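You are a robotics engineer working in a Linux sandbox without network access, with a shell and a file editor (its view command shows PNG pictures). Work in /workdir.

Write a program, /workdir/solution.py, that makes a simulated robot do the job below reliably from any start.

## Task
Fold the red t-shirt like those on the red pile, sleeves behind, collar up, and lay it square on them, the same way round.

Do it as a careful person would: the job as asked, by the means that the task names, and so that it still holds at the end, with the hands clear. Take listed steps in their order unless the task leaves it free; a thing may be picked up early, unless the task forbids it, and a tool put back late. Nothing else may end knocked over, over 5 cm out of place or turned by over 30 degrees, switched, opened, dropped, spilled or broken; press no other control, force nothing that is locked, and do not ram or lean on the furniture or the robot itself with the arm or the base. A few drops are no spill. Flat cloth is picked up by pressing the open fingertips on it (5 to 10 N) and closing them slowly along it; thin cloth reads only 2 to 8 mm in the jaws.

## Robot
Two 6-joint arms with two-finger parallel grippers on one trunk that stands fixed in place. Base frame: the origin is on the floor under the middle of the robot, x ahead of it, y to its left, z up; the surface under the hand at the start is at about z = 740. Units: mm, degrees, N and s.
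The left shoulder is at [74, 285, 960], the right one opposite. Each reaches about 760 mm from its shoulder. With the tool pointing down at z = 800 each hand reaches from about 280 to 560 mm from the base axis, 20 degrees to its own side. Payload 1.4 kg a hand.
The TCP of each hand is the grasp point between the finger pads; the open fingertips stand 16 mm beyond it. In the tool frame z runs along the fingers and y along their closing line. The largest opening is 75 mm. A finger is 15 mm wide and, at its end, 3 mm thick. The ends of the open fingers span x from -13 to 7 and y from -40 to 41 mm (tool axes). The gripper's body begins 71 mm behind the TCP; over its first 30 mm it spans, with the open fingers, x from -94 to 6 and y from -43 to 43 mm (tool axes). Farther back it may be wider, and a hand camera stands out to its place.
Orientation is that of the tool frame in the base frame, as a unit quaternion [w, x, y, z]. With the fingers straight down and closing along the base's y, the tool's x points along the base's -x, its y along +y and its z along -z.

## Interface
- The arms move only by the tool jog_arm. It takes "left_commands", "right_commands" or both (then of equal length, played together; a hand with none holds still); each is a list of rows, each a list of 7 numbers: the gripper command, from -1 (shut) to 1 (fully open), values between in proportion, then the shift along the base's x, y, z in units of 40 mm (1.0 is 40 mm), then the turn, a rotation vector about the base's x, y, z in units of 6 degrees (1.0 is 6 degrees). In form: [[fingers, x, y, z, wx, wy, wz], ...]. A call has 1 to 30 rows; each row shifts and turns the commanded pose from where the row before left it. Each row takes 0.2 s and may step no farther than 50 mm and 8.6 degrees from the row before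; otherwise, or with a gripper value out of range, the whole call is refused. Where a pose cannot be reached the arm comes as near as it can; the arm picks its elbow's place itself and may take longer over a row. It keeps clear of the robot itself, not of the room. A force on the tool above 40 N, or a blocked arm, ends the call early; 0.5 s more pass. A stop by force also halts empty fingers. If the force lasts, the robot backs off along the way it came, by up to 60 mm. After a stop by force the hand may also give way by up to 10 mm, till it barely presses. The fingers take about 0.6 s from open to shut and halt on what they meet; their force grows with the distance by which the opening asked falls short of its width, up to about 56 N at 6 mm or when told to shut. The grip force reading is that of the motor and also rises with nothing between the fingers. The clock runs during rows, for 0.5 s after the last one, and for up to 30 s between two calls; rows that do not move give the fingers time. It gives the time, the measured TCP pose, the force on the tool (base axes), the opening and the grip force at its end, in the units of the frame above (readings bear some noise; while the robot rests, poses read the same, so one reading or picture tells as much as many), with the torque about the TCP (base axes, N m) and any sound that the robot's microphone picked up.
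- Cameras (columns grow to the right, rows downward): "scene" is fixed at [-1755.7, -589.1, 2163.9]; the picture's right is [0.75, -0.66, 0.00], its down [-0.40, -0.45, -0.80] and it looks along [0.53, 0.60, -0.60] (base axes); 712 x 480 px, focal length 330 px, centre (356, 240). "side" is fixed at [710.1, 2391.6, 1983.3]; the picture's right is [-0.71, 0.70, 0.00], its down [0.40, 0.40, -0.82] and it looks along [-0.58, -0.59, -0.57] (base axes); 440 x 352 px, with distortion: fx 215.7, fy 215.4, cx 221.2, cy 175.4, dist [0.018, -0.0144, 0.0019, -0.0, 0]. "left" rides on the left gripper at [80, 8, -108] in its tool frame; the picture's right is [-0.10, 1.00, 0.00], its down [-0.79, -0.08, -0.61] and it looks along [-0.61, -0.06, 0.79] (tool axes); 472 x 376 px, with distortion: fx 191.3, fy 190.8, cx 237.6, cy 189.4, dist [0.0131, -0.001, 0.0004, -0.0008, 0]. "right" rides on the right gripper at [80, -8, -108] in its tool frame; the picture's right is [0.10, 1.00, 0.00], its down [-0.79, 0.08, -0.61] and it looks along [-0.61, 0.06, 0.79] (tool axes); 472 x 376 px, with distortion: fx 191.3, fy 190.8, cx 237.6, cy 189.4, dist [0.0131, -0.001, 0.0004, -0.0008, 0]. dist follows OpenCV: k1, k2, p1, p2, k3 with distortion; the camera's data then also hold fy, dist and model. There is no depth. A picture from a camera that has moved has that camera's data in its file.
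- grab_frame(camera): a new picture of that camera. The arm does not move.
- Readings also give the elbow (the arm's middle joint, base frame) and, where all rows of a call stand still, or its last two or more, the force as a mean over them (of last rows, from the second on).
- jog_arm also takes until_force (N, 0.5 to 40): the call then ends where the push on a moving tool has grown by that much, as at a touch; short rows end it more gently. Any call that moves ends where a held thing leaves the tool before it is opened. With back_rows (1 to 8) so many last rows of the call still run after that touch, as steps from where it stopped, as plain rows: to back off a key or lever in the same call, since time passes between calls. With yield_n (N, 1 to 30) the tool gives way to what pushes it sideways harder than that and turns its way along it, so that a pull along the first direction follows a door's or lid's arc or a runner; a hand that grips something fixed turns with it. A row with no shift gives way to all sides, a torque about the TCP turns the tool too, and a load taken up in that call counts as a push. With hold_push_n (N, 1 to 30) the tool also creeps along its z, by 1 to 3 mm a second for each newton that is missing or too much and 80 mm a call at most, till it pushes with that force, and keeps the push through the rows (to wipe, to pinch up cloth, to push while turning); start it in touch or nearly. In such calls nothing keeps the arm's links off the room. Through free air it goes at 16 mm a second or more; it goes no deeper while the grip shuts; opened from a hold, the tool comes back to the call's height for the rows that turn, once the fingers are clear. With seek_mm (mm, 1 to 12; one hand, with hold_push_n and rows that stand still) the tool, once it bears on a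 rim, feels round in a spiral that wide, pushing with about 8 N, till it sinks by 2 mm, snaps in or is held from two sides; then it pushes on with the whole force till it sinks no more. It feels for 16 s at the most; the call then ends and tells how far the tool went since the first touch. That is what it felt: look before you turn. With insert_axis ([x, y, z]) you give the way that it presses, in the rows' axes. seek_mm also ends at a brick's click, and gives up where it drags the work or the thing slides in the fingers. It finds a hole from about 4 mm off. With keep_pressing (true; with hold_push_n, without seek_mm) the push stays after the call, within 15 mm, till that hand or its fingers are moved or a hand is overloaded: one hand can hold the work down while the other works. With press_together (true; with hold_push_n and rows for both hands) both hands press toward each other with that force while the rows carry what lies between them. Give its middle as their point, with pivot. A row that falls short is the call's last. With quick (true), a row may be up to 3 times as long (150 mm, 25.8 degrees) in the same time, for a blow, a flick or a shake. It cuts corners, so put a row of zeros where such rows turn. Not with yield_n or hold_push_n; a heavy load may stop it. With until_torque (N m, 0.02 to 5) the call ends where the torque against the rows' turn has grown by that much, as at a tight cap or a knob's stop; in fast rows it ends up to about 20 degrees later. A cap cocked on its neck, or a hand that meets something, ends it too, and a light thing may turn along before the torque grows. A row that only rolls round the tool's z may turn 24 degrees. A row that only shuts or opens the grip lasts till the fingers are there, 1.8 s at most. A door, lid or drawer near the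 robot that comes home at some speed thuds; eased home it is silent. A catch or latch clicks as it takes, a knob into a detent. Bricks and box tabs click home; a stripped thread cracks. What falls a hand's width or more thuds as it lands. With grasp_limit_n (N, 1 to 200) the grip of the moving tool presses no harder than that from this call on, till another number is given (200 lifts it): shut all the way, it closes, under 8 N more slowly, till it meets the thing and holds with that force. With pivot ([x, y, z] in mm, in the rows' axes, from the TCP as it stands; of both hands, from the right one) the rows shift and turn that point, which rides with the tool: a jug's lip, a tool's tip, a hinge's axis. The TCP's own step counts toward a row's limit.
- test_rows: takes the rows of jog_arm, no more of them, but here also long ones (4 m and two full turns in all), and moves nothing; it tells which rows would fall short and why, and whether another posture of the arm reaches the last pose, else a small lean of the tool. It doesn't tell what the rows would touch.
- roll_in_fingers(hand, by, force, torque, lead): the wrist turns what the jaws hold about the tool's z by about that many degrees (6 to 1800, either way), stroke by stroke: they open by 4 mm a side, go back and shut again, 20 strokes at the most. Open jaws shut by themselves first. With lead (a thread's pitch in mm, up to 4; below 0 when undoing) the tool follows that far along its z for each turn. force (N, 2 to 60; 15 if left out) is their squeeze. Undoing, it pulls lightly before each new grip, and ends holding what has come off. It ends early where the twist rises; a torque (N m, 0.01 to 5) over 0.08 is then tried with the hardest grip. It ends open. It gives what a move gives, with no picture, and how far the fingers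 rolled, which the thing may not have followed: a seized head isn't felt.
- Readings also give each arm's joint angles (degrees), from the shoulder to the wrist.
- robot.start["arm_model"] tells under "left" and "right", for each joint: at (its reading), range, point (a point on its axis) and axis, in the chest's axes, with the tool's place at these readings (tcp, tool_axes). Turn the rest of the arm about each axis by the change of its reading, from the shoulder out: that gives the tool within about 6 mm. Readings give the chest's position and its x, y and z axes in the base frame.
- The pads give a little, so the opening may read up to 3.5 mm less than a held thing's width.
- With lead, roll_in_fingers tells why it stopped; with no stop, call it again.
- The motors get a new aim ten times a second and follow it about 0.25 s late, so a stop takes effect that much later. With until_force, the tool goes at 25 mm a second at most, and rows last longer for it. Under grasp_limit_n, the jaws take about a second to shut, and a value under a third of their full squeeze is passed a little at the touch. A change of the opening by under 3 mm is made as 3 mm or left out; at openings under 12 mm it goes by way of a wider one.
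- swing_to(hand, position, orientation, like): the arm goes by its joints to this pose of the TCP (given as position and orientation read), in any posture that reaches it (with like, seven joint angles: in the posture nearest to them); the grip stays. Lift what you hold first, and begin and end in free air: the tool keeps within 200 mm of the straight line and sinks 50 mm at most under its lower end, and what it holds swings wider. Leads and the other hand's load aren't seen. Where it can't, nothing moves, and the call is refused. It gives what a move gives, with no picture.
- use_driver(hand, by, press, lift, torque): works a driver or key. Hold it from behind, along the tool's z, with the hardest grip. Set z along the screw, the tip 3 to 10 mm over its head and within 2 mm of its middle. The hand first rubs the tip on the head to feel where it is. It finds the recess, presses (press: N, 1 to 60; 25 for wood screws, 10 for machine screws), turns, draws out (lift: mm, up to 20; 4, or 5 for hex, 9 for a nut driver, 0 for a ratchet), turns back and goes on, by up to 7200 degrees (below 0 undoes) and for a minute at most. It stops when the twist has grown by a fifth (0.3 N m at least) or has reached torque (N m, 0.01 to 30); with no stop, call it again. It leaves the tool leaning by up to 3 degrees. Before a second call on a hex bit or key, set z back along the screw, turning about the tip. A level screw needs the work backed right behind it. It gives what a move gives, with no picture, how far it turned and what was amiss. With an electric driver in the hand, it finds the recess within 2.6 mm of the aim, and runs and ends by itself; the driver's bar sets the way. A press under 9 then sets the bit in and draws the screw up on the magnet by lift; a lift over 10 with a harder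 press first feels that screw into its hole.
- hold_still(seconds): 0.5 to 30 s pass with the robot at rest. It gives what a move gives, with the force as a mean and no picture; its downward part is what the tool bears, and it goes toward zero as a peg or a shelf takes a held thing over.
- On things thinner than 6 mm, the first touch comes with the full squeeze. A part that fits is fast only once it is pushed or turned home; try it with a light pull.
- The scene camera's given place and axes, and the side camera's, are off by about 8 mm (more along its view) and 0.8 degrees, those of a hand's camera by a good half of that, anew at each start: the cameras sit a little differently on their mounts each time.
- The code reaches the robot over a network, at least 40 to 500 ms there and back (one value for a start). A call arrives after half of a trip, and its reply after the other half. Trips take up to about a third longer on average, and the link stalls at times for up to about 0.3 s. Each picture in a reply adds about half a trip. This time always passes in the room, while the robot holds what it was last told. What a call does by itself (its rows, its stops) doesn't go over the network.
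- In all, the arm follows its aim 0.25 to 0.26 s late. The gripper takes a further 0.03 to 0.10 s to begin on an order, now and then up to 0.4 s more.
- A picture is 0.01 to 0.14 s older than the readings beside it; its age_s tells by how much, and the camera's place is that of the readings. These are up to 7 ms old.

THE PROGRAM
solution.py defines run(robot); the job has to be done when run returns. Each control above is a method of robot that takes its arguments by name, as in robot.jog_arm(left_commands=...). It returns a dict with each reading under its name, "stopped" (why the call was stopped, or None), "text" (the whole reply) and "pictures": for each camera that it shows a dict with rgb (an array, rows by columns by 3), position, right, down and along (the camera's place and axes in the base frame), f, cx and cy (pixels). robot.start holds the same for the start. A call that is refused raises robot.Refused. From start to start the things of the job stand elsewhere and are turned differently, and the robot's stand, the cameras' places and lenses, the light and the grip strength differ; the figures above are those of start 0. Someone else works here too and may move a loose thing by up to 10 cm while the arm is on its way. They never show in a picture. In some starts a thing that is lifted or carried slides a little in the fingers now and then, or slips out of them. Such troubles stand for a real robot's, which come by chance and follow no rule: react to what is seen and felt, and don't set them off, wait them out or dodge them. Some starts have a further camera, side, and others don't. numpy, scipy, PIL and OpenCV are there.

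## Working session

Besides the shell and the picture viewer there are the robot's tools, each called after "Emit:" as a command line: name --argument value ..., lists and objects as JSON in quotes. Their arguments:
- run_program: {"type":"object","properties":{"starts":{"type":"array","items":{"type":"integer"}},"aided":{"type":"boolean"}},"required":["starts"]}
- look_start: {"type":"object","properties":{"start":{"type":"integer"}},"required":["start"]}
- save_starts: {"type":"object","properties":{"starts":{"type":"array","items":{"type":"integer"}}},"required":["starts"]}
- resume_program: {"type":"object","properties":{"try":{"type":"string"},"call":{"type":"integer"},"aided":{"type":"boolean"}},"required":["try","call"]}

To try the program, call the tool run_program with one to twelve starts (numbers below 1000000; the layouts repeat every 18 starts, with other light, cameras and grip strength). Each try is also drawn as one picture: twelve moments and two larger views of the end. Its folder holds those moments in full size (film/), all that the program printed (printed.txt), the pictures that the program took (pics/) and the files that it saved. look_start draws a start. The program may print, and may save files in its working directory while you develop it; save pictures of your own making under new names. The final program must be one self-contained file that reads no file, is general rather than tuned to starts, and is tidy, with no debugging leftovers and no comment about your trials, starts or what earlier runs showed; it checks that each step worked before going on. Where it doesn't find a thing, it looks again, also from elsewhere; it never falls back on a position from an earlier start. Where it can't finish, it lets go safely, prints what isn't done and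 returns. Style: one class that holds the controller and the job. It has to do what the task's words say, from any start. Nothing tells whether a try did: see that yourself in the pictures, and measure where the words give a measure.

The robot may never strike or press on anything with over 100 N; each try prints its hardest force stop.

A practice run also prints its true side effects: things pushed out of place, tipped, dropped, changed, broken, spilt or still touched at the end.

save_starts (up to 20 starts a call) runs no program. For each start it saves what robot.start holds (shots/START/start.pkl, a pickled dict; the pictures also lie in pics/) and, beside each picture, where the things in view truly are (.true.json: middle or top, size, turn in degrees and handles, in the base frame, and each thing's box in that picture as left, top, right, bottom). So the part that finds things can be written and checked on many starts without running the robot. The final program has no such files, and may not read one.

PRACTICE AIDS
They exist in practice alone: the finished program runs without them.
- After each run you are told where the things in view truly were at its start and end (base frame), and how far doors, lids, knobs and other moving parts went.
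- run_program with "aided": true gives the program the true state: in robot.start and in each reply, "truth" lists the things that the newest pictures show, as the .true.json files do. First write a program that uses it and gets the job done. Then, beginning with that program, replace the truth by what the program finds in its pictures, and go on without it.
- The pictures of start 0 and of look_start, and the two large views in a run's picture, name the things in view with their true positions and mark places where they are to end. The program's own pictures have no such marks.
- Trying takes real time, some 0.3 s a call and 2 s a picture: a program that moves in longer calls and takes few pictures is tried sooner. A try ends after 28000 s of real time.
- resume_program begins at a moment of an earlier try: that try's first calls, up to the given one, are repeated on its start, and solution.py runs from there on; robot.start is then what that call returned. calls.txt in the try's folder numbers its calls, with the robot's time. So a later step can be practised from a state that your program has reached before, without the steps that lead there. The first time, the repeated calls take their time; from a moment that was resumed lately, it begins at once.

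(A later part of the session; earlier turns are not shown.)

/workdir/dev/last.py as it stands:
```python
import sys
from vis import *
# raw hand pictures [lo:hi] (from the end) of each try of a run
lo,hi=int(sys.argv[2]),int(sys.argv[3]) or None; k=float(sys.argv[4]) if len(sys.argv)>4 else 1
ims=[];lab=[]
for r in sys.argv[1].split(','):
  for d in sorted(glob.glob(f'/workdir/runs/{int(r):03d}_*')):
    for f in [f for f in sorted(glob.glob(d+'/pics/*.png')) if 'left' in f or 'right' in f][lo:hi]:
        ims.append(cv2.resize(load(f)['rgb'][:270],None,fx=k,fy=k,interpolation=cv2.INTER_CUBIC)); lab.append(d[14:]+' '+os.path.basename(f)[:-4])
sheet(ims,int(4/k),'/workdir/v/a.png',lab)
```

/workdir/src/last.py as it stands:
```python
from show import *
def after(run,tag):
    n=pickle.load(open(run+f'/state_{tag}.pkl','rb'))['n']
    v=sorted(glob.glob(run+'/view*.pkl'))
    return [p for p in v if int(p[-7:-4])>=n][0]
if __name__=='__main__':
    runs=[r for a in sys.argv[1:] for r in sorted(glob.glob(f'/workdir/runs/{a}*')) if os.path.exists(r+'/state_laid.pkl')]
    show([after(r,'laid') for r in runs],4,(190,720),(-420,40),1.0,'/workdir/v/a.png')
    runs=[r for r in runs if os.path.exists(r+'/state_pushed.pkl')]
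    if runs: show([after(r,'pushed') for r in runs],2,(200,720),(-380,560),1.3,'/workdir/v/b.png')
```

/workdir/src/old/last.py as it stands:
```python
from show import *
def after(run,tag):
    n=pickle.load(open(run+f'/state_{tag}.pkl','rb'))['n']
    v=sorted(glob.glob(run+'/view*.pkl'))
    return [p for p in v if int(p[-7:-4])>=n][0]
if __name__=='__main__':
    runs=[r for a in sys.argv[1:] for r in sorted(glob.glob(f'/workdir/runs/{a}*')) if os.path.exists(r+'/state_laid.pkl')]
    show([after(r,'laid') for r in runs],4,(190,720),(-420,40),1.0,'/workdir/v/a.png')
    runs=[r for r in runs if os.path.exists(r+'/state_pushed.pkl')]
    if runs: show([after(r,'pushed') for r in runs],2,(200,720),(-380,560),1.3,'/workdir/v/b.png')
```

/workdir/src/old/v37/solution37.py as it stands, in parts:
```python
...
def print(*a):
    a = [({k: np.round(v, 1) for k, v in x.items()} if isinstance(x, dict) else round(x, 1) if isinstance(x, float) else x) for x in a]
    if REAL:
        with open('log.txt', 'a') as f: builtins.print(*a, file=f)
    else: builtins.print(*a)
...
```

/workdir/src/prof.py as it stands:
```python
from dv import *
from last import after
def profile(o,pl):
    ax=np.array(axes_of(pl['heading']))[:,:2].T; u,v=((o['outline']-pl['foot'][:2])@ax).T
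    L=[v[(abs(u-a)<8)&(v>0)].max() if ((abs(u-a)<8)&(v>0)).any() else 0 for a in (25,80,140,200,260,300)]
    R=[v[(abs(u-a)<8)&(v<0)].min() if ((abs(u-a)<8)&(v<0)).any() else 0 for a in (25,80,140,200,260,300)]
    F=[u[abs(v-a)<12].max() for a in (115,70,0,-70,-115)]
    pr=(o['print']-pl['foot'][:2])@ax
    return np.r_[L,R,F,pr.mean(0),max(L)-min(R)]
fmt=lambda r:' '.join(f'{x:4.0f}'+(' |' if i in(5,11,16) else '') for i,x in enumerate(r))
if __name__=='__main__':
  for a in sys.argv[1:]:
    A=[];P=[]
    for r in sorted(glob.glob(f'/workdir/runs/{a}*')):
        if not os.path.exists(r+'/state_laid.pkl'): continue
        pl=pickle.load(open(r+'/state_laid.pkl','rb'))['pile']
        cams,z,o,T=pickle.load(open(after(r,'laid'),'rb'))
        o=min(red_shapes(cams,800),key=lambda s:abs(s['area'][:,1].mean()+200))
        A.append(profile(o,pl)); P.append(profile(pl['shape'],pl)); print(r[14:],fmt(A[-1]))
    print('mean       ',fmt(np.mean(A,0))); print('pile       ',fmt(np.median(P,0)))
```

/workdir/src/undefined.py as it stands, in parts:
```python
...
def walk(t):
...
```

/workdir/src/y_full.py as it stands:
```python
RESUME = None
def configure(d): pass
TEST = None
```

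View /workdir/v/a.png

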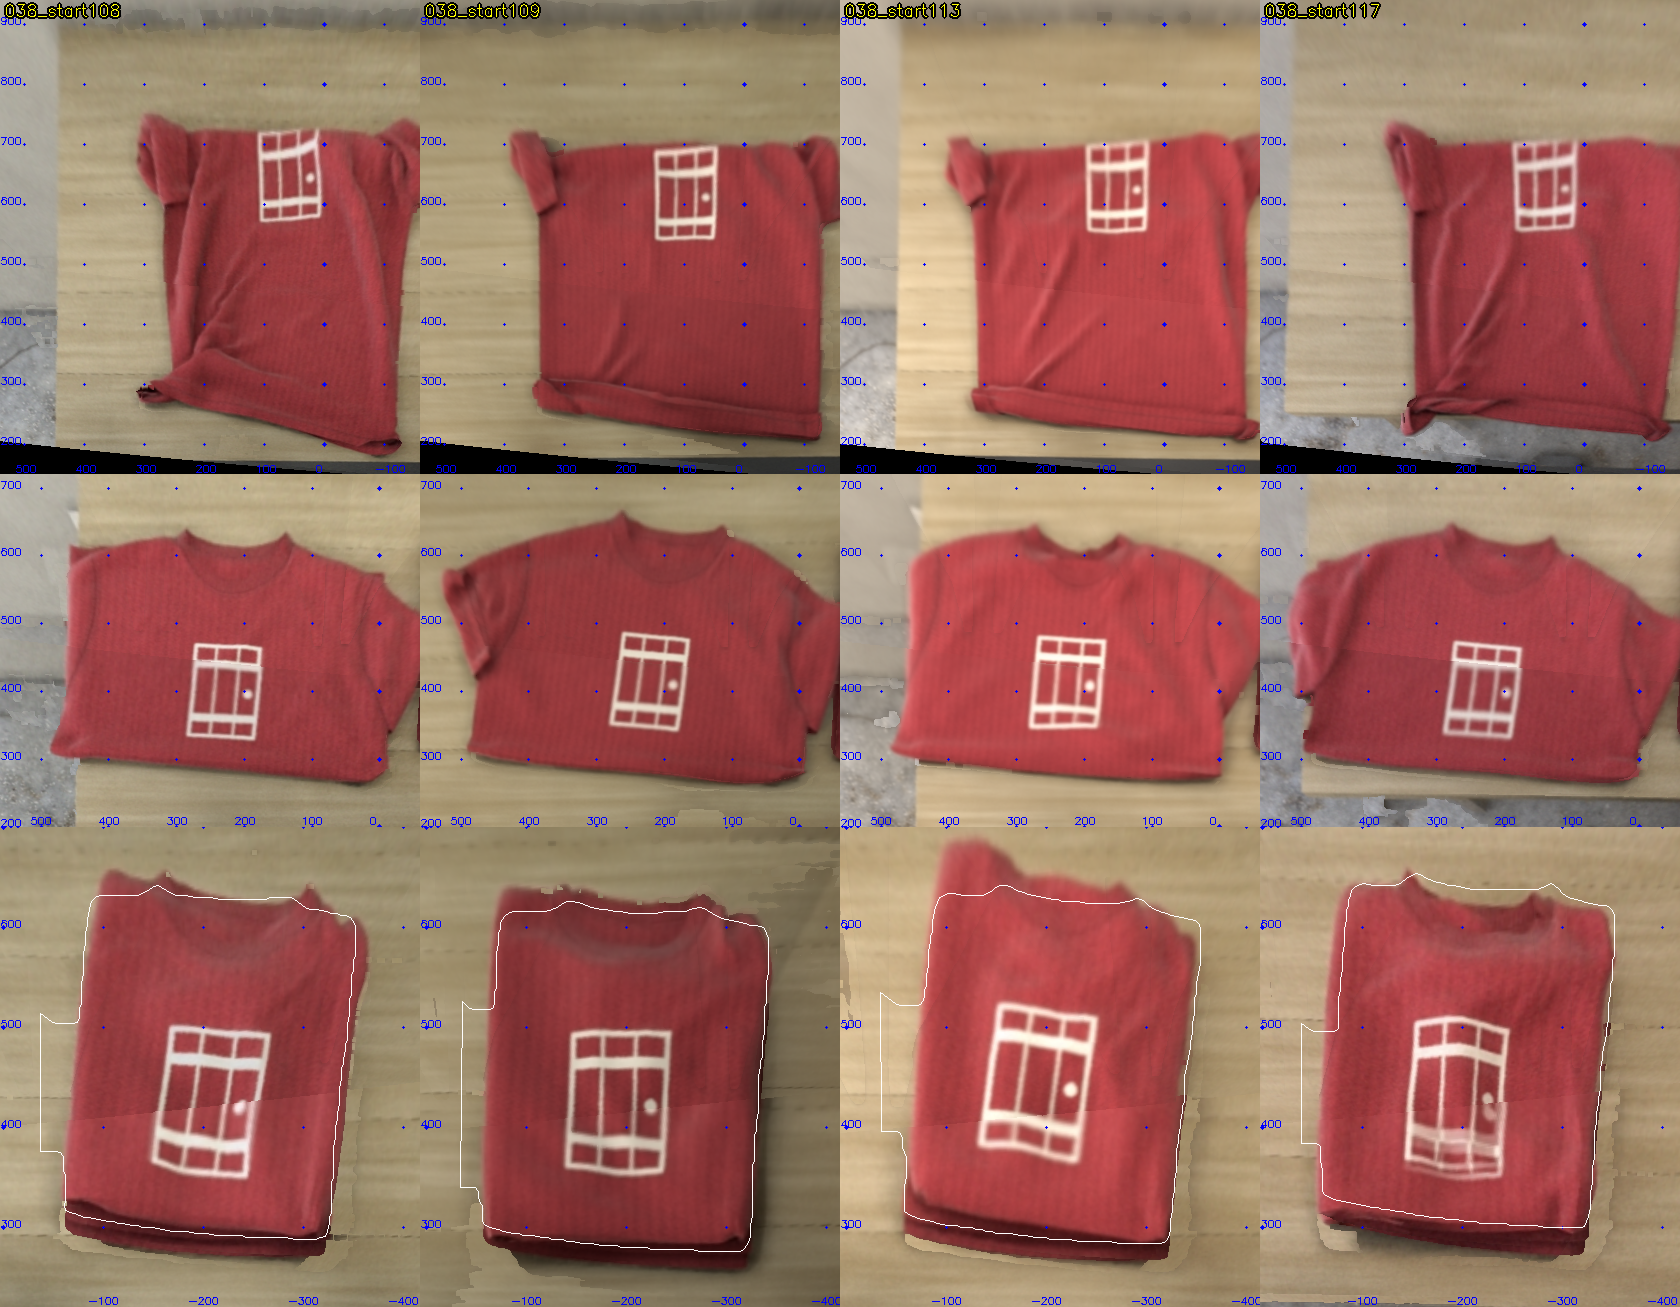

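```bash
cd /workdir/src; cat > /tmp/norm.py <<'EOF'
import ast,sys
t=ast.parse(''.join(open(f).read() for f in sys.argv[1:]))
for n in ast.walk(t):
    if isinstance(n,(ast.FunctionDef,ast.ClassDef,ast.Module)) and n.body and isinstance(n.body[0],ast.Expr) and isinstance(n.body[0].value,ast.Constant): n.body=n.body[1:] or [ast.Pass()]
print(ast.unparse(t))
EOF
python3 /tmp/norm.py old/v37/c_ctl.py old/v37/d_job.py > /tmp/o.txt; python3 /tmp/norm.py c_ctl.py d_job.py > /tmp/n.txt; diff /tmp/o.txt /tmp/n.txt | cut -c1-260; grep -n "^[A-Z_]* = " old/v37/*.py | grep -v solution37 | cut -c1-200; cat old/v37/y_full.py; sed -n '/^RESUME/,$p' old/v37/solution37.py
```

```text
5c5
<         self.troubles = (RuntimeError, robot.Refused)
---
>         self.troubles = (RuntimeError, ValueError, robot.Refused)
9c9,10
<         self.holding, self.sent, self.aims = ((), {}, {})
---
>         self.sent, self.aims = ({}, {})
>         self.holding = ()
18a20,22
>     def true_joints(self, hand):
>         return self.joints(hand) + self.joint_error(hand, self.joints(hand))
> 
23c27
<             self.aims[hand] = self.joints(hand) + self.joint_error(hand, self.joints(hand))
---
>             self.aims[hand] = self.true_joints(hand)
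26,28c30
<         if joints is None:
<             joints = self.joints(hand) + self.joint_error(hand, self.joints(hand))
<         place, axes = forward(self.arms[hand], joints)[:2]
---
>         place, axes = forward(self.arms[hand], self.true_joints(hand) if joints is None else joints)[:2]
39a42,44
>     def bearing(self, hand, point):
>         return heading_of(point - self.arms[hand]['points'][0])
> 
49,51d53
<     def bearing(self, hand, point):
<         return heading_of(point - self.arms[hand]['points'][0])
< 
64c66,67
<             tip, axes = (point - 5 * axes_of(bearing)[0] + 7 * np.sin(np.radians(lean)) * UP, tool_axes(yaw + swing, lean))
---
>             tip = point - 5 * axes_of(bearing)[0] + 7 * np.sin(np.radians(lean)) * UP
>             axes = tool_axes(yaw + swing, lean)
68a72,81
>     def view_pose(self, hand, x, y, z=1050, yaw=0, lean=8):
>         return (vec(x, y, z), tool_axes(yaw, lean, self.bearing(hand, vec(x, y, z)) if yaw else 0))
> 
>     def both(self, points, yaws, least_lean=0, **options):
>         leans = np.broadcast_to(least_lean, 2)
>         return {**{hand: self.pose(hand, *wanted) for hand, *wanted in zip(HANDS, points, yaws, leans)}, **options}
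> 
>     def shifted(self, poses, by, **options):
>         return {**{hand: (point + by, axes) for hand, (point, axes) in poses.items()}, **options}
> 
70,76c83,89
<         pace, begin = (stop.get('pace', 45), {hand: self.aimed(hand) for hand in hands})
<         goal, count = (dict(begin), stop.get('rows', 1))
<         for hand in set(hands) & set(stop):
<             goal[hand] = self.fingertips(hand, self.solve(hand, *stop[hand]))
<         shifts = {hand: (goal[hand][0] - begin[hand][0], rotation_vector(goal[hand][1] @ begin[hand][1].T)) for hand in hands}
<         for shift, turn in shifts.values():
<             count = max(count, int(np.ceil(max(np.linalg.norm(shift) / pace, np.degrees(np.linalg.norm(turn)) / 7.5))))
---
>         ways, count = ({}, stop.get('rows', 1))
>         for hand in hands:
>             point, axes = self.aimed(hand)
>             goal = self.fingertips(hand, self.solve(hand, *stop[hand])) if hand in stop else (point, axes)
>             shift, turn = (goal[0] - point, rotation_vector(goal[1] @ axes.T))
>             needed = max(np.linalg.norm(shift) / stop.get('pace', 45), np.degrees(np.linalg.norm(turn)) / 7.5)
>             ways[hand], count = ((point, axes, shift, turn), max(count, int(np.ceil(needed))))
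78c91
<         for hand, (shift, turn) in shifts.items():
---
>         for hand, (point, axes, shift, turn) in ways.items():
83c96,97
<                     self.aims[hand] = self.solve(hand, begin[hand][0] + shift * n / count, rotation(turn * n / count) @ begin[hand][1], self.aims[hand])
---
>                     pose = (point + shift * n / count, rotation(turn * n / count) @ axes)
>                     self.aims[hand] = self.solve(hand, *pose, self.aims[hand])
89c103
<         steps = {}
---
>         steps, count = ({}, 1)
92,95c106,109
<             turn = np.degrees(rotation_vector(axes @ self.sent[hand][1].T))
<             steps[hand], self.sent[hand] = ((gap / 37.5 - 1, place - self.sent[hand][0], turn), (place, axes))
<         count = 1 + int(max((max(np.linalg.norm(shift) / 49.5, np.linalg.norm(turn) / 8.5) for _, shift, turn in steps.values())))
<         return [{hand: [min(grip, 1.0), *shift / 40 / count, *turn / 6 / count] for hand, (grip, shift, turn) in steps.items()}] * count
---
>             shift, turn = (place - self.sent[hand][0], np.degrees(rotation_vector(axes @ self.sent[hand][1].T)))
>             steps[hand], self.sent[hand] = ((min(gap / 37.5 - 1, 1.0), shift, turn), (place, axes))
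>             count = max(count, 1 + int(max(np.linalg.norm(shift) / 49.5, np.linalg.norm(turn) / 8.5)))
>         return [{hand: [grip, *shift / 40 / count, *turn / 6 / count] for hand, (grip, shift, turn) in steps.items()}] * count
99a114,116
>     def distance_to(self, row):
>         return sum((np.linalg.norm(self.fingertips(hand, joints)[0] - self.fingertips(hand)[0]) + abs(gap - self.state[f'{hand}_gripper_width']) for hand, (joints, gap) in row.items()))
> 
111c128
<             number, row, _ = min(part, key=lambda entry: sum((np.linalg.norm(self.fingertips(hand, joints)[0] - self.aimed(hand)[0]) + abs(gap - self.state[f'{hand}_gripper_width']) for hand, (joints, gap) in entry[1].items())))
---
>             number, row, _ = min(part, key=lambda entry: self.distance_to(entry[1]))
118,125c135,137
<             return self.move(*rest, tries=tries - 1) if rest else None
< 
<     def both(self, points, yaws, least_lean=0, **options):
<         leans = np.broadcast_to(least_lean, 2)
<         return {**{hand: self.pose(hand, *wanted) for hand, *wanted in zip(HANDS, points, yaws, leans)}, **options}
< 
<     def shifted(self, poses, by, **options):
<         return {**{hand: (point + by, axes) for hand, (point, axes) in poses.items()}, **options}
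---
>             if rest:
>                 self.move(*rest, tries=tries - 1)
>             return
131,133d142
<     def view_pose(self, hand, x, y, z=1050, yaw=0, lean=8):
<         return (vec(x, y, z), tool_axes(yaw, lean, self.bearing(hand, vec(x, y, z)) if yaw else 0))
< 
140c149
<         side, cameras = (np.sign(y), [])
---
>         side, cameras = (1 if y > 0 else -1, [])
147c156
<                 return min(shapes, key=lambda shape: abs(shape['area'][:, 1].mean() - y))
---
>                 return min(shapes, key=lambda shape: abs(middle_y(shape) - y))
159c168,170
<         offsets, sag, backlash = ([1.2, 0.7, 0.7, 1.5, 1.2, 2], [0.01, 0.05, 0.1, 0.5, 0.5, 0.5], [0.01, 0.1, 0.1, 0.4, 0.4, 0.4])
---
>         offsets = [1.2, 0.7, 0.7, 1.5, 1.2, 2]
>         sag = [0.01, 0.05, 0.1, 0.5, 0.5, 0.5]
>         backlash = [0.01, 0.1, 0.1, 0.4, 0.4, 0.4]
178c189
<         for depth in (15, 21, 27):
---
>         for attempt, depth in enumerate((15, 21, 27)):
180c191
<             if depth == 15:
---
>             if attempt == 0:
194,195c205,206
<         poses = {hand: self.aimed(hand) for hand in HANDS}
<         way = unit(at_height(poses['left'][0] - poses['right'][0], 0))
---
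>         (left, left_axes), (right, right_axes) = (self.aimed(hand) for hand in HANDS)
>         way = unit(at_height(left - right, 0))
197c208
<             self.move({hand: (point + sign * extra * way, axes) for sign, (hand, (point, axes)) in zip((1, -1), poses.items())})
---
>             self.move({'left': (left + extra * way, left_axes), 'right': (right - extra * way, right_axes)})
202,208d212
<     def laying(self, ends, way, lengths, yaws, least_lean=0):
<         stops = []
<         for share in (0, 0.15, 0.35, 0.6, 0.8, 0.93, 1):
<             points = [end - (1 - share) * length * way + length * (1 - share ** 1.15) ** (1 / 1.15) * UP for end, length in zip(ends, lengths)]
<             stops.append(self.both(points, yaws, least_lean, pace=30 if share < 0.9 else 18))
<         return stops
< 
217,220c221,222
<         for hand in HANDS:
<             point = self.aimed(hand)[0]
<             if self.has_cloth(hand) and self.gaps[hand] == 0 and (point[2] > TABLE + 100):
<                 side = 1 if hand == 'left' else -1
---
>         for hand, side in zip(HANDS, (1, -1)):
>             if self.has_cloth(hand) and self.gaps[hand] == 0 and (self.aimed(hand)[0][2] > TABLE + 100):
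222c224
<                 self.move(self.both(ends + [0, 0, 560], (0, 0)), self.both(ends + [120, -40 * side, 300], (0, 0), pace=30), self.both(ends, (0, 0), pace=30))
---
>                 self.move(self.both(ends + 560 * UP, (0, 0)), self.both(ends + [120, -40 * side, 300], (0, 0), pace=30), self.both(ends, (0, 0), pace=30))
233c235,236
<             poses['right'] = self.pinch_pose('right', at_height(corner + 22 * other_hem + inward * other_seam, TABLE), yaws[1], most_lean)
---
>             point = at_height(corner + 22 * other_hem + inward * other_seam, TABLE)
>             poses['right'] = self.pinch_pose('right', point, yaws[1], most_lean)
239,240c242,243
<         drop = np.array([-shear * UP, 0 * UP])
<         self.move(self.both(held + [[0, -20, 150], [-40, -40, 150]], yaws + [20, 0]), self.both(bar(vec(430, y, 1050), 350), (60, 10)), self.both(bar(vec(400, y, 1440), 390) + drop, (80, 0), 90))
---
>         drop, hanging = (np.array([-shear * UP, 0 * UP]), (80, 0))
>         self.move(self.both(held + [[0, -20, 150], [-40, -40, 150]], yaws + [20, 0]), self.both(bar(vec(430, y, 1050), 350), (60, 10)), self.both(bar(vec(400, y, 1440), 390) + drop, hanging, 90))
242,244c245,247
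<         self.move(*[self.both(bar(vec(x, y, z), width) + drop, (80, 0), 100, pace=30) for x, z in ((520, 1430), (620, 1405), (670, 1350), (700, 1230 + shear))], {'rows': 2})
<         ends = bar(vec(285, y, TABLE + 15), width) - [[0, 0, 0], [shear, 0, 0]]
<         self.move(*self.laying(ends, vec(-1, 0, 0), (430, 430 + shear), (80, 0))[1:])
---
>         self.move(*[self.both(bar(vec(x, y, z), width) + drop, hanging, 100, pace=30) for x, z in ((520, 1430), (620, 1405), (670, 1350), (700, 1230 + shear))], {'rows': 2})
>         ends, lengths = (bar(vec(285, y, TABLE + 15), width) - [[0, 0, 0], [shear, 0, 0]], (430, 430 + shear))
>         self.move(*[self.both(ends + np.outer(lengths, [1 - share, 0, (1 - share ** 1.15) ** (1 / 1.15)]), hanging, pace=30 if share < 0.9 else 18) for share in (0.15, 0.35, 0.6, 0.8, 0.93, 1)])
248c251
<         along, left = axes_of(self.TWIST)
---
>         along, left = axes_of(1.3)
250c253
<         middle += (print_start(shirt, along) - self.D - middle @ along) * along
---
>         middle += (print_start(shirt, along) - BELOW_PRINT - middle @ along) * along
258,259c261
<         path = self.HEM
<         stops = [self.both(ends + ahead * axes_of(WORK_HEADING)[0] + height * UP, (80, 90), pace=30 if ahead > 20 else 18) for ahead, height in path]
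---
>         stops = [self.both(ends + ahead * axes_of(WORK_HEADING)[0] + height * UP, (80, 90), pace=30 if ahead > 20 else 18) for ahead, height in HEM_PATH]
266c268
<         if top == PILE_TOP and len(shape['print']):
---
>         if top == PILE_TOP and shows_print(shape):
274,275c276,278
<         options = [(ahead, lead) for ahead in range(0, 49, 4) for lead in ([5, 2, -1, -4] if side > 0 else [5, 12, 20])]
<         for ahead, lead in sorted(options, key=lambda option: option[0] + (4 if side > 0 else 1.5) * abs(option[1] - 5)):
---
>         leads, cost, slack = ((5, 2, -1, -4), 4, 0.03) if side > 0 else ((5, 12, 20), 1.5, 0.2)
>         options = [(ahead, lead) for ahead in range(0, 49, 4) for lead in leads]
>         for ahead, lead in sorted(options, key=lambda option: option[0] + cost * abs(option[1] - 5)):
279c282,283
<                 axes = rotation(np.radians(side * lead) * along) @ rotation(-np.radians(ahead) * left) @ tool_axes(heading - 90 * side)
---
>                 lean = rotation(np.radians(side * lead) * along) @ rotation(-np.radians(ahead) * left)
>                 axes = lean @ tool_axes(heading - 90 * side)
282c286
<             if all((self.reaches('right', *pose, 0.03 if side > 0 else 0.2) for pose in (poses[1], poses[-2]))):
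---
>             if all((self.reaches('right', *pose, slack) for pose in (poses[1], poses[-2]))):
292,293c296,297
<             forward_axis, left_axis = axes_of(heading)
<             return (middle_of(self.pile) + share * travel + offset * forward_axis - side * distance * left_axis, heading)
---
>             ahead, aside = axes_of(heading)
>             return (middle_of(self.pile) + share * travel + offset * ahead - side * distance * aside, heading)
295,296c299,302
<             offset = np.clip((125 ** 2 * np.radians(turn) * side - 140 * travel @ along) / abs(travel @ left), -100, 100)
<             found = self.pushing_poses([contact(0, clearance), contact(0, 160), *[contact(share, 132) for share in (0.08, 0.3, 0.6, 1)], contact(1, 165)], side)
---
>             offset = (125 ** 2 * np.radians(turn) * side - 140 * travel @ along) / abs(travel @ left)
>             offset = np.clip(offset, -100, 100)
>             way = [(0, clearance), (0, 160), (0.08, 132), (0.3, 132), (0.6, 132), (1, 132), (1, 165)]
>             found = self.pushing_poses([contact(*place) for place in way], side)
325c331,332
<             travel = share * (travel @ left * left + np.clip(1.3 * travel @ along, -0.5 * sideways, 0.5 * sideways) * along)
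---
>             lengthways = np.clip(1.3 * travel @ along, -sideways / 2, sideways / 2)
>             travel = share * (travel @ left * left + lengthways * along)
339c346
<         def at_edge(aside):
---
>         def at_near_edge(aside):
342,343c349,351
<         near = at_edge(self.INNER[0] + self.GAP[0] / 2) + self.NEAR * axis
<         far = at_edge(0) + self.FAR * axis - (self.INNER[1] + self.GAP[1] / 2) * across
---
>         aside = np.add(PINCH_ASIDE, np.divide(PINCH_GAP, 2))
>         near = at_near_edge(aside[0]) + PINCH_AHEAD[0] * axis
>         far = at_near_edge(0) + PINCH_AHEAD[1] * axis - aside[1] * across
346,347c354,355
<         self.hover(poses, self.GAP[1], (shirt, TABLE + 10))
<         held = self.pinch(poses, 4)[0]
---
>         self.hover(poses, PINCH_GAP[1], (shirt, TABLE + 10))
>         held = self.pinch(poses, least=4)[0]
350,351c358,359
<         self.hover(poses, self.GAP[0])
<         return (self.pinch(poses)[0] - at_edge(0)) @ axis
---
>         self.hover(poses, PINCH_GAP[0])
>         return (self.pinch(poses)[0] - at_near_edge(0)) @ axis
355a364
>         yaws = (heading + 5, heading)
357c366
<         span = np.linalg.norm(held[1] - held[0])
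---
>         span, pull = (np.linalg.norm(held[1] - held[0]), 0)
359,368c368,376
<         def line(aside, height, twist=0, share=0):
<             middle = foot + (inset + self.SHIFT + span / 2 + self.SWING * height) * along + aside * left + height * UP
<             inward = unit(share * left - (1 - share) * UP)
<             return bar(middle, span + pull, heading - twist + 90) + np.outer([0, self.STAGGER], inward)
< 
<         def low(aside, height, twist=0, share=0):
<             ends = line(aside, height, twist, share)
<             axes = rotation(np.radians(share * self.TILT) * along) @ tool_axes(heading, 20 - 8 * share)
<             return {'left': self.pose('left', ends[0], heading + 5, 45), 'right': (ends[1], axes), 'pace': 25 if height > 80 else 15}
<         yaws, pull = ((heading + 5, heading), 0)
---
>         def line(aside, height, twist, roll=0):
>             middle = foot + (inset + 2 + span / 2 + 0.06 * height) * along + aside * left + height * UP
>             inward = unit(roll * left - (1 - roll) * UP)
>             return bar(middle, span + pull, heading - twist + 90) + np.outer([0, 5], inward)
> 
>         def low(aside, height, twist, roll=0):
>             near, far = line(aside, height, twist, roll)
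>             axes = rotation(np.radians(55 * roll) * along) @ tool_axes(heading, 20 - 8 * roll)
>             return {'left': self.pose('left', near, yaws[0], 45), 'right': (far, axes), 'pace': 25 if height > 80 else 15}
370,376c378,382
<         span, pull = (self.stretch(), self.PULL)
<         high = [self.both(line(*place), yaws, (lean, 0), pace=25) for *place, lean in self.HIGH]
<         self.move(high[0], {'rows': 10}, *high[1:], *[low(*place) for place in self.MID], {'rows': 3})
<         self.mark('reverse')
<         self.move(*[low(aside, height, 0, np.clip((145 - aside) / 200, 0, 1)) for aside, height in self.PATH])
<         self.mark('down')
<         self.let_go(-self.SWEEP * left, 16)
---
>         span, pull = (self.stretch(), 12)
>         high = [self.both(line(*place), yaws, (lean, 0), pace=25) for place, lean in zip(LOWERING, (0, 0, 0, 45))]
>         self.move(high[0], {'rows': 10}, *high[1:], *[low(*place) for place in LEFTWARD], {'rows': 3})
>         self.move(*[low(*place, roll=np.clip((145 - place[0]) / 200, 0, 1)) for place in RIGHTWARD])
>         self.let_go(-14 * left, 16)
380,387c386,393
<         for y in (-150, 150, None):
<             shirts, piles = (sorted(red_shapes(cameras, height), key=lambda shape: shape['area'][:, 1].mean()) for height in (TABLE + 4, PILE_TOP))
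<             if len(shirts) > 1 and piles:
<                 self.pile = {**rectangle(piles[0]), 'top': PILE_TOP}
<                 return shirts[-1]
<             if y is None:
<                 raise RuntimeError('the shirt and the pile are not both to be seen')
<             cameras += self.look(left=(400, y + 230, 1090, 0, 20), right=(400, y - 230, 1090, 0, 20))
---
>         for y in (None, -150, 150):
>             if y is not None:
>                 cameras += self.look(left=(400, y + 230, 1090, 0, 20), right=(400, y - 230, 1090, 0, 20))
>             flat, raised = (red_shapes(cameras, TABLE + 4), red_shapes(cameras, PILE_TOP))
>             if len(flat) > 1 and raised:
>                 self.pile = {**rectangle(min(raised, key=middle_y)), 'top': PILE_TOP}
>                 return max(flat, key=middle_y)
>         raise RuntimeError('the shirt and the pile are not both to be seen')
392c398
<     def prepare(self, shirt):
---
>     def fold(self, shirt):
412c418
<                 self.prepare(shirt)
---
>                 self.fold(shirt)
420c426
<         self.find_pile(below['foot'][1], PILE_TOP + 16)
---
>         self.find_pile(below['foot'][1], FULL_PILE_TOP)
428c434,436
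<                 return self.home and self.move_pile(self.home)
---
>                 if self.home:
>                     self.move_pile(self.home)
>                 return
old/v37/a_geo.py:10:HANDS = ("left", "right")
old/v37/a_geo.py:11:UP = np.array([0.0, 0.0, 1.0])
old/v37/a_geo.py:12:TABLE = 740.0           # height of the table top
old/v37/a_geo.py:13:PILE_TOP = TABLE + 36
old/v37/a_geo.py:14:FINGERTIP = 16.0        # the fingertips stand this far beyond the TCP
old/v37/a_geo.py:15:JOINTS = [0, 1, 3, 4, 5, 6]     # the six real joints among the seven readings
old/v37/a_geo.py:18:SHIRT_Y = 240.0
old/v37/a_geo.py:19:WORK_HEADING = -5.0
old/v37/a_geo.py:20:WORK_PLACE = {"foot": np.array([290.0, -180.0, 0.0]), "heading": WORK_HEADING}
old/v37/b_see.py:5:CELL = 2.0
old/v37/b_see.py:6:GRID = np.dstack(np.broadcast_arrays(*np.ogrid[100:940:CELL, -900:760:CELL], 0.0))
old/v37/x_dev.py:5:REAL = os.getcwd().startswith('/workdir/runs')
old/v37/x_dev.py:6:START = int(os.getcwd().split('start')[-1].split('_')[0]) if REAL else int(os.environ.get('S', 0))
old/v37/x_dev.py:97:RUN = int(os.getcwd().split('runs/')[-1][:3]) if REAL else int(os.environ.get('R', 0))
old/v37/y_full.py:1:RESUME = None
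old/v37/y_full.py:9:TEST = None
RESUME = None
def configure(d):
    d.D, d.TWIST, d.INNER, d.NEAR, d.FAR, d.GAP = 69, 2.0, (114, 88), 16, 275, (56, 72)
    d.TILT, d.SWING, d.SWEEP, d.PULL, d.SHIFT, d.STAGGER = 55, 0.06, 14, 12, 4, 5
    d.HEM = [(420,385),(418,345),(392,305),(358,268),(285,228),(200,178),(112,110),(50,52),(18,18),(0,0)]
    d.HIGH = [(-55, 547, 16, 0), (-55, 468, 14, 0), (-37, 385, 10, 0), (3, 323, 7, 45)]
    d.MID = [(73, 285, 6), (143, 273, 5), (200, 273, 5)]
    d.PATH = [(140, 267), (100, 245), (54, 163), (22, 94), (0, 56), (-55, 42), (-110, 32), (-115, 22)]
TEST = None
RESUME = None
def configure(d):
    d.D, d.TWIST, d.INNER, d.NEAR, d.FAR, d.GAP = 69, 2.0, (114, 88), 16, 275, (56, 72)
    d.TILT, d.SWING, d.SWEEP, d.PULL, d.SHIFT, d.STAGGER = 55, 0.06, 14, 12, 4, 5
    d.HEM = [(420,385),(418,345),(392,305),(358,268),(285,228),(200,178),(112,110),(50,52),(18,18),(0,0)]
    d.HIGH = [(-55, 547, 16, 0), (-55, 468, 14, 0), (-37, 385, 10, 0), (3, 323, 7, 45)]
    d.MID = [(73, 285, 6), (143, 273, 5), (200, 273, 5)]
    d.PATH = [(140, 267), (100, 245), (54, 163), (22, 94), (0, 56), (-55, 42), (-110, 32), (-115, 22)]
TEST = None
```

```bash
cd /workdir/src; python3 prof.py 031 033 034 035 036 037; sh ../mk
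```

```text
031_start36  132  130  127  125  122  119 | -136 -140 -139 -140 -146 -147 |  368  366  328  339  324 |  145   -6  279
031_start42  139  139  138  135  134  132 | -140 -137 -133 -134 -140 -132 |  330  333  322  337  320 |  133   -0  280
031_start45  131  134  133  129  127  125 | -131 -132 -134 -138 -147 -148 |  351  336  327  338  313 |  137    7  282
031_start47  134  133  124  130  132  133 | -133 -131 -118 -132 -139 -137 |  322  334  323  338  321 |  135    1  273
mean         134  134  131  130  129  127 | -135 -135 -131 -136 -143 -141 |  343  342  325  338  320 |  138    0  279
pile         213  217  221  225  132  130 | -132 -132 -133 -136 -137 -137 |  323  337  328  336  322 |  110    0  362
033_start37  135  140  143  146  148  145 | -133 -130 -133 -135 -145 -138 |  342  341  330  342  334 |  140   -2  293
033_start40  132  127  129  131  132  130 | -140 -140 -143 -137 -142 -144 |  352  349  338  355  337 |  155   -2  277
033_start52  139  146  145  145  140  131 | -146 -150 -152 -151 -158 -160 |  318  334  328  344  337 |  132  -22  306
033_start53  136  141  140  140  139  141 | -137 -133 -134 -134 -138 -135 |  354  337  326  335  325 |  127    4  279
mean         136  139  139  141  140  137 | -139 -138 -141 -139 -146 -144 |  342  340  330  344  333 |  138   -5  289
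pile         212  215  218  221  177  133 | -133 -132 -133 -136 -137 -136 |  324  339  329  337  326 |  112    0  360
034_start44  130  137  137  138  140  139 | -159 -157 -154 -152 -153 -153 |  346  342  329  341  334 |  142  -12  299
034_start48  136  140  137  139  138  136 | -147 -146 -144 -142 -146 -144 |  339  352  336  340  328 |  142   -3  288
034_start49  138  143  141  142  141  138 | -150 -152 -149 -146 -146 -142 |  358  357  333  333  330 |  145    2  294
034_start50  134  138  137  138  138  137 | -153 -152 -146 -144 -144 -139 |  344  355  320  329  325 |  140    0  290
mean         134  139  138  139  139  137 | -152 -152 -148 -146 -147 -144 |  347  351  329  336  329 |  142   -3  293
pile         194  199  204  209  136  135 | -136 -135 -135 -136 -136 -137 |  326  342  333  343  329 |  115    0  345
035_start51  143  157  153  151  147  145 | -134 -133 -132 -127 -133 -124 |  333  344  315  342  319 |  131    5  290
035_start54  143  150  152  151  149  146 | -134 -135 -138 -136 -139 -131 |  337  339  322  338  322 |  134   -0  291
035_start63  135  138  142  142  141  141 | -136 -139 -140 -138 -142 -136 |  336  337  321  337  328 |  146   -8  284
035_start65  149  151  153  153  152  151 | -134 -131 -132 -134 -137 -131 |  342  348  327  323  320 |  132    4  290
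mean         142  149  150  149  147  146 | -134 -135 -136 -134 -138 -131 |  337  342  321  335  322 |  136    0  289
pile         221  226  232  238  137  137 | -134 -133 -132 -134 -133 -133 |  323  339  329  341  326 |  112   -0  372
036_start55  141  144  143  144  147  145 | -139 -143 -137 -139 -144 -143 |  330  326  308  331  327 |  141   -2  291
036_start59  132  136  136  138  139  138 | -145 -146 -141 -147 -155 -151 |  341  353  327  345  331 |  144   -1  294
036_start60  130  134  137  140  143  141 | -144 -140 -143 -142 -146 -139 |  335  344  321  351  330 |  137    2  289
036_start71  141  148  147  147  146  143 | -135 -139 -142 -142 -148 -147 |  345  349  341  345  335 |  141    1  296
mean         136  140  141  142  144  142 | -141 -142 -141 -143 -148 -145 |  338  343  325  343  331 |  141   -0  292
pile         204  209  214  219  136  135 | -135 -134 -133 -135 -135 -135 |  323  339  330  340  326 |  111   -0  355
037_start56  139  145  144  139  135  127 | -131 -138 -140 -137 -147 -152 |  317  345  340  339  345 |  143  -11  297
037_start57  131  133  133  134  134  134 | -135 -133 -134 -130 -134 -137 |  348  344  337  351  345 |  158    6  271
037_start58  133  138  137  137  136  135 | -135 -135 -138 -133 -136 -130 |  334  336  310  326  317 |  136    4  276
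037_start61  141  142  138  137  137  134 | -138 -134 -132 -132 -135 -131 |  337  342  328  326  324 |  136   -6  280
mean         136  139  138  137  135  133 | -135 -135 -136 -133 -138 -137 |  334  342  329  336  333 |  143   -2  281
pile         202  206  211  215  136  135 | -135 -134 -134 -135 -135 -135 |  324  339  331  341  326 |  113    0  351
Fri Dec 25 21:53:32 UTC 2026
```

Emit:
run_program --starts '[113,108,117,95]' --aided true

```text
start 113: the program ran to its end; ended at 342 s after 188 calls; force stops 1, the hardest at 40 N; side effects: none; picture: runs/039_start113/film.png
truly, at the start (base frame, mm): red t-shirt middle [408.0, -116.0, 756.0], its own corners (two of the hem, then the upper outer ends) [[370.0, 272.0, 743.0], [540.0, -55.0, 742.0], [551.0, -184.0, 741.0], [488.0, -261.0, 741.0]], the middle of its top edge [281.0, -321.0, 746.0], 33% lying open; folded red t-shirt middle [413.0, -582.0, 769.0], turned -82.0 degrees; folded red t-shirt middle [416.0, -570.0, 749.0], turned -84.0 degrees
truly, at the end (base frame, mm): red t-shirt middle [421.0, -572.0, 792.0], its own corners (two of the hem, then the upper outer ends) [[525.0, -561.0, 785.0], [543.0, -602.0, 799.0], [470.0, -541.0, 795.0], [504.0, -623.0, 782.0]], the middle of its top edge [600.0, -553.0, 782.0], 28% lying open; folded red t-shirt middle [437.0, -569.0, 769.0], turned -82.0 degrees; folded red t-shirt middle [435.0, -563.0, 749.0], turned -82.0 degrees

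start 108: the program ran to its end; ended at 398 s after 186 calls; force stops 0; side effects: none; picture: runs/039_start108/film.png
truly, at the start (base frame, mm): red t-shirt middle [386.0, -118.0, 756.0], its own corners (two of the hem, then the upper outer ends) [[383.0, 272.0, 743.0], [523.0, -69.0, 742.0], [523.0, -199.0, 741.0], [453.0, -269.0, 741.0]], the middle of its top edge [242.0, -311.0, 746.0], 33% lying open; folded red t-shirt middle [495.0, -555.0, 769.0], turned -88.0 degrees; folded red t-shirt middle [500.0, -550.0, 749.0], turned -90.0 degrees
truly, at the end (base frame, mm): red t-shirt middle [487.0, -560.0, 792.0], its own corners (two of the hem, then the upper outer ends) [[638.0, -524.0, 781.0], [598.0, -592.0, 783.0], [537.0, -514.0, 789.0], [552.0, -615.0, 780.0]], the middle of its top edge [657.0, -559.0, 781.0], 27% lying open; folded red t-shirt middle [503.0, -552.0, 769.0], turned -88.0 degrees; folded red t-shirt middle [504.0, -550.0, 749.0], turned -89.0 degrees

start 117: the program ran to its end; ended at 335 s after 172 calls; force stops 0; side effects: none; picture: runs/039_start117/film.png
truly, at the start (base frame, mm): red t-shirt middle [493.0, -38.0, 756.0], its own corners (two of the hem, then the upper outer ends) [[562.0, 346.0, 743.0], [637.0, -15.0, 742.0], [613.0, -142.0, 741.0], [531.0, -199.0, 741.0]], the middle of its top edge [316.0, -201.0, 746.0], 32% lying open; folded red t-shirt middle [561.0, -520.0, 769.0], turned -91.0 degrees; folded red t-shirt middle [567.0, -519.0, 749.0], turned -94.0 degrees
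truly, at the end (base frame, mm): red t-shirt middle [565.0, -515.0, 793.0], its own corners (two of the hem, then the upper outer ends) [[683.0, -487.0, 787.0], [645.0, -603.0, 788.0], [633.0, -486.0, 788.0], [649.0, -562.0, 780.0]], the middle of its top edge [734.0, -533.0, 781.0], 29% lying open; folded red t-shirt middle [559.0, -511.0, 769.0], turned -92.0 degrees; folded red t-shirt middle [563.0, -514.0, 749.0], turned -93.0 degrees

start 95: the program ran to its end; ended at 330 s after 186 calls; force stops 0; side effects: none; picture: runs/039_start95/film.png
truly, at the start (base frame, mm): red t-shirt middle [408.0, -116.0, 756.0], its own corners (two of the hem, then the upper outer ends) [[370.0, 272.0, 743.0], [540.0, -55.0, 742.0], [551.0, -184.0, 741.0], [488.0, -261.0, 741.0]], the middle of its top edge [281.0, -321.0, 746.0], 33% lying open; folded red t-shirt middle [413.0, -582.0, 769.0], turned -82.0 degrees; folded red t-shirt middle [416.0, -570.0, 749.0], turned -84.0 degrees
truly, at the end (base frame, mm): red t-shirt middle [416.0, -576.0, 791.0], its own corners (two of the hem, then the upper outer ends) [[512.0, -558.0, 788.0], [546.0, -610.0, 793.0], [482.0, -536.0, 792.0], [491.0, -623.0, 780.0]], the middle of its top edge [561.0, -546.0, 781.0], 28% lying open; folded red t-shirt middle [439.0, -567.0, 769.0], turned -82.0 degrees; folded red t-shirt middle [436.0, -562.0, 749.0], turned -82.0 degrees
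```

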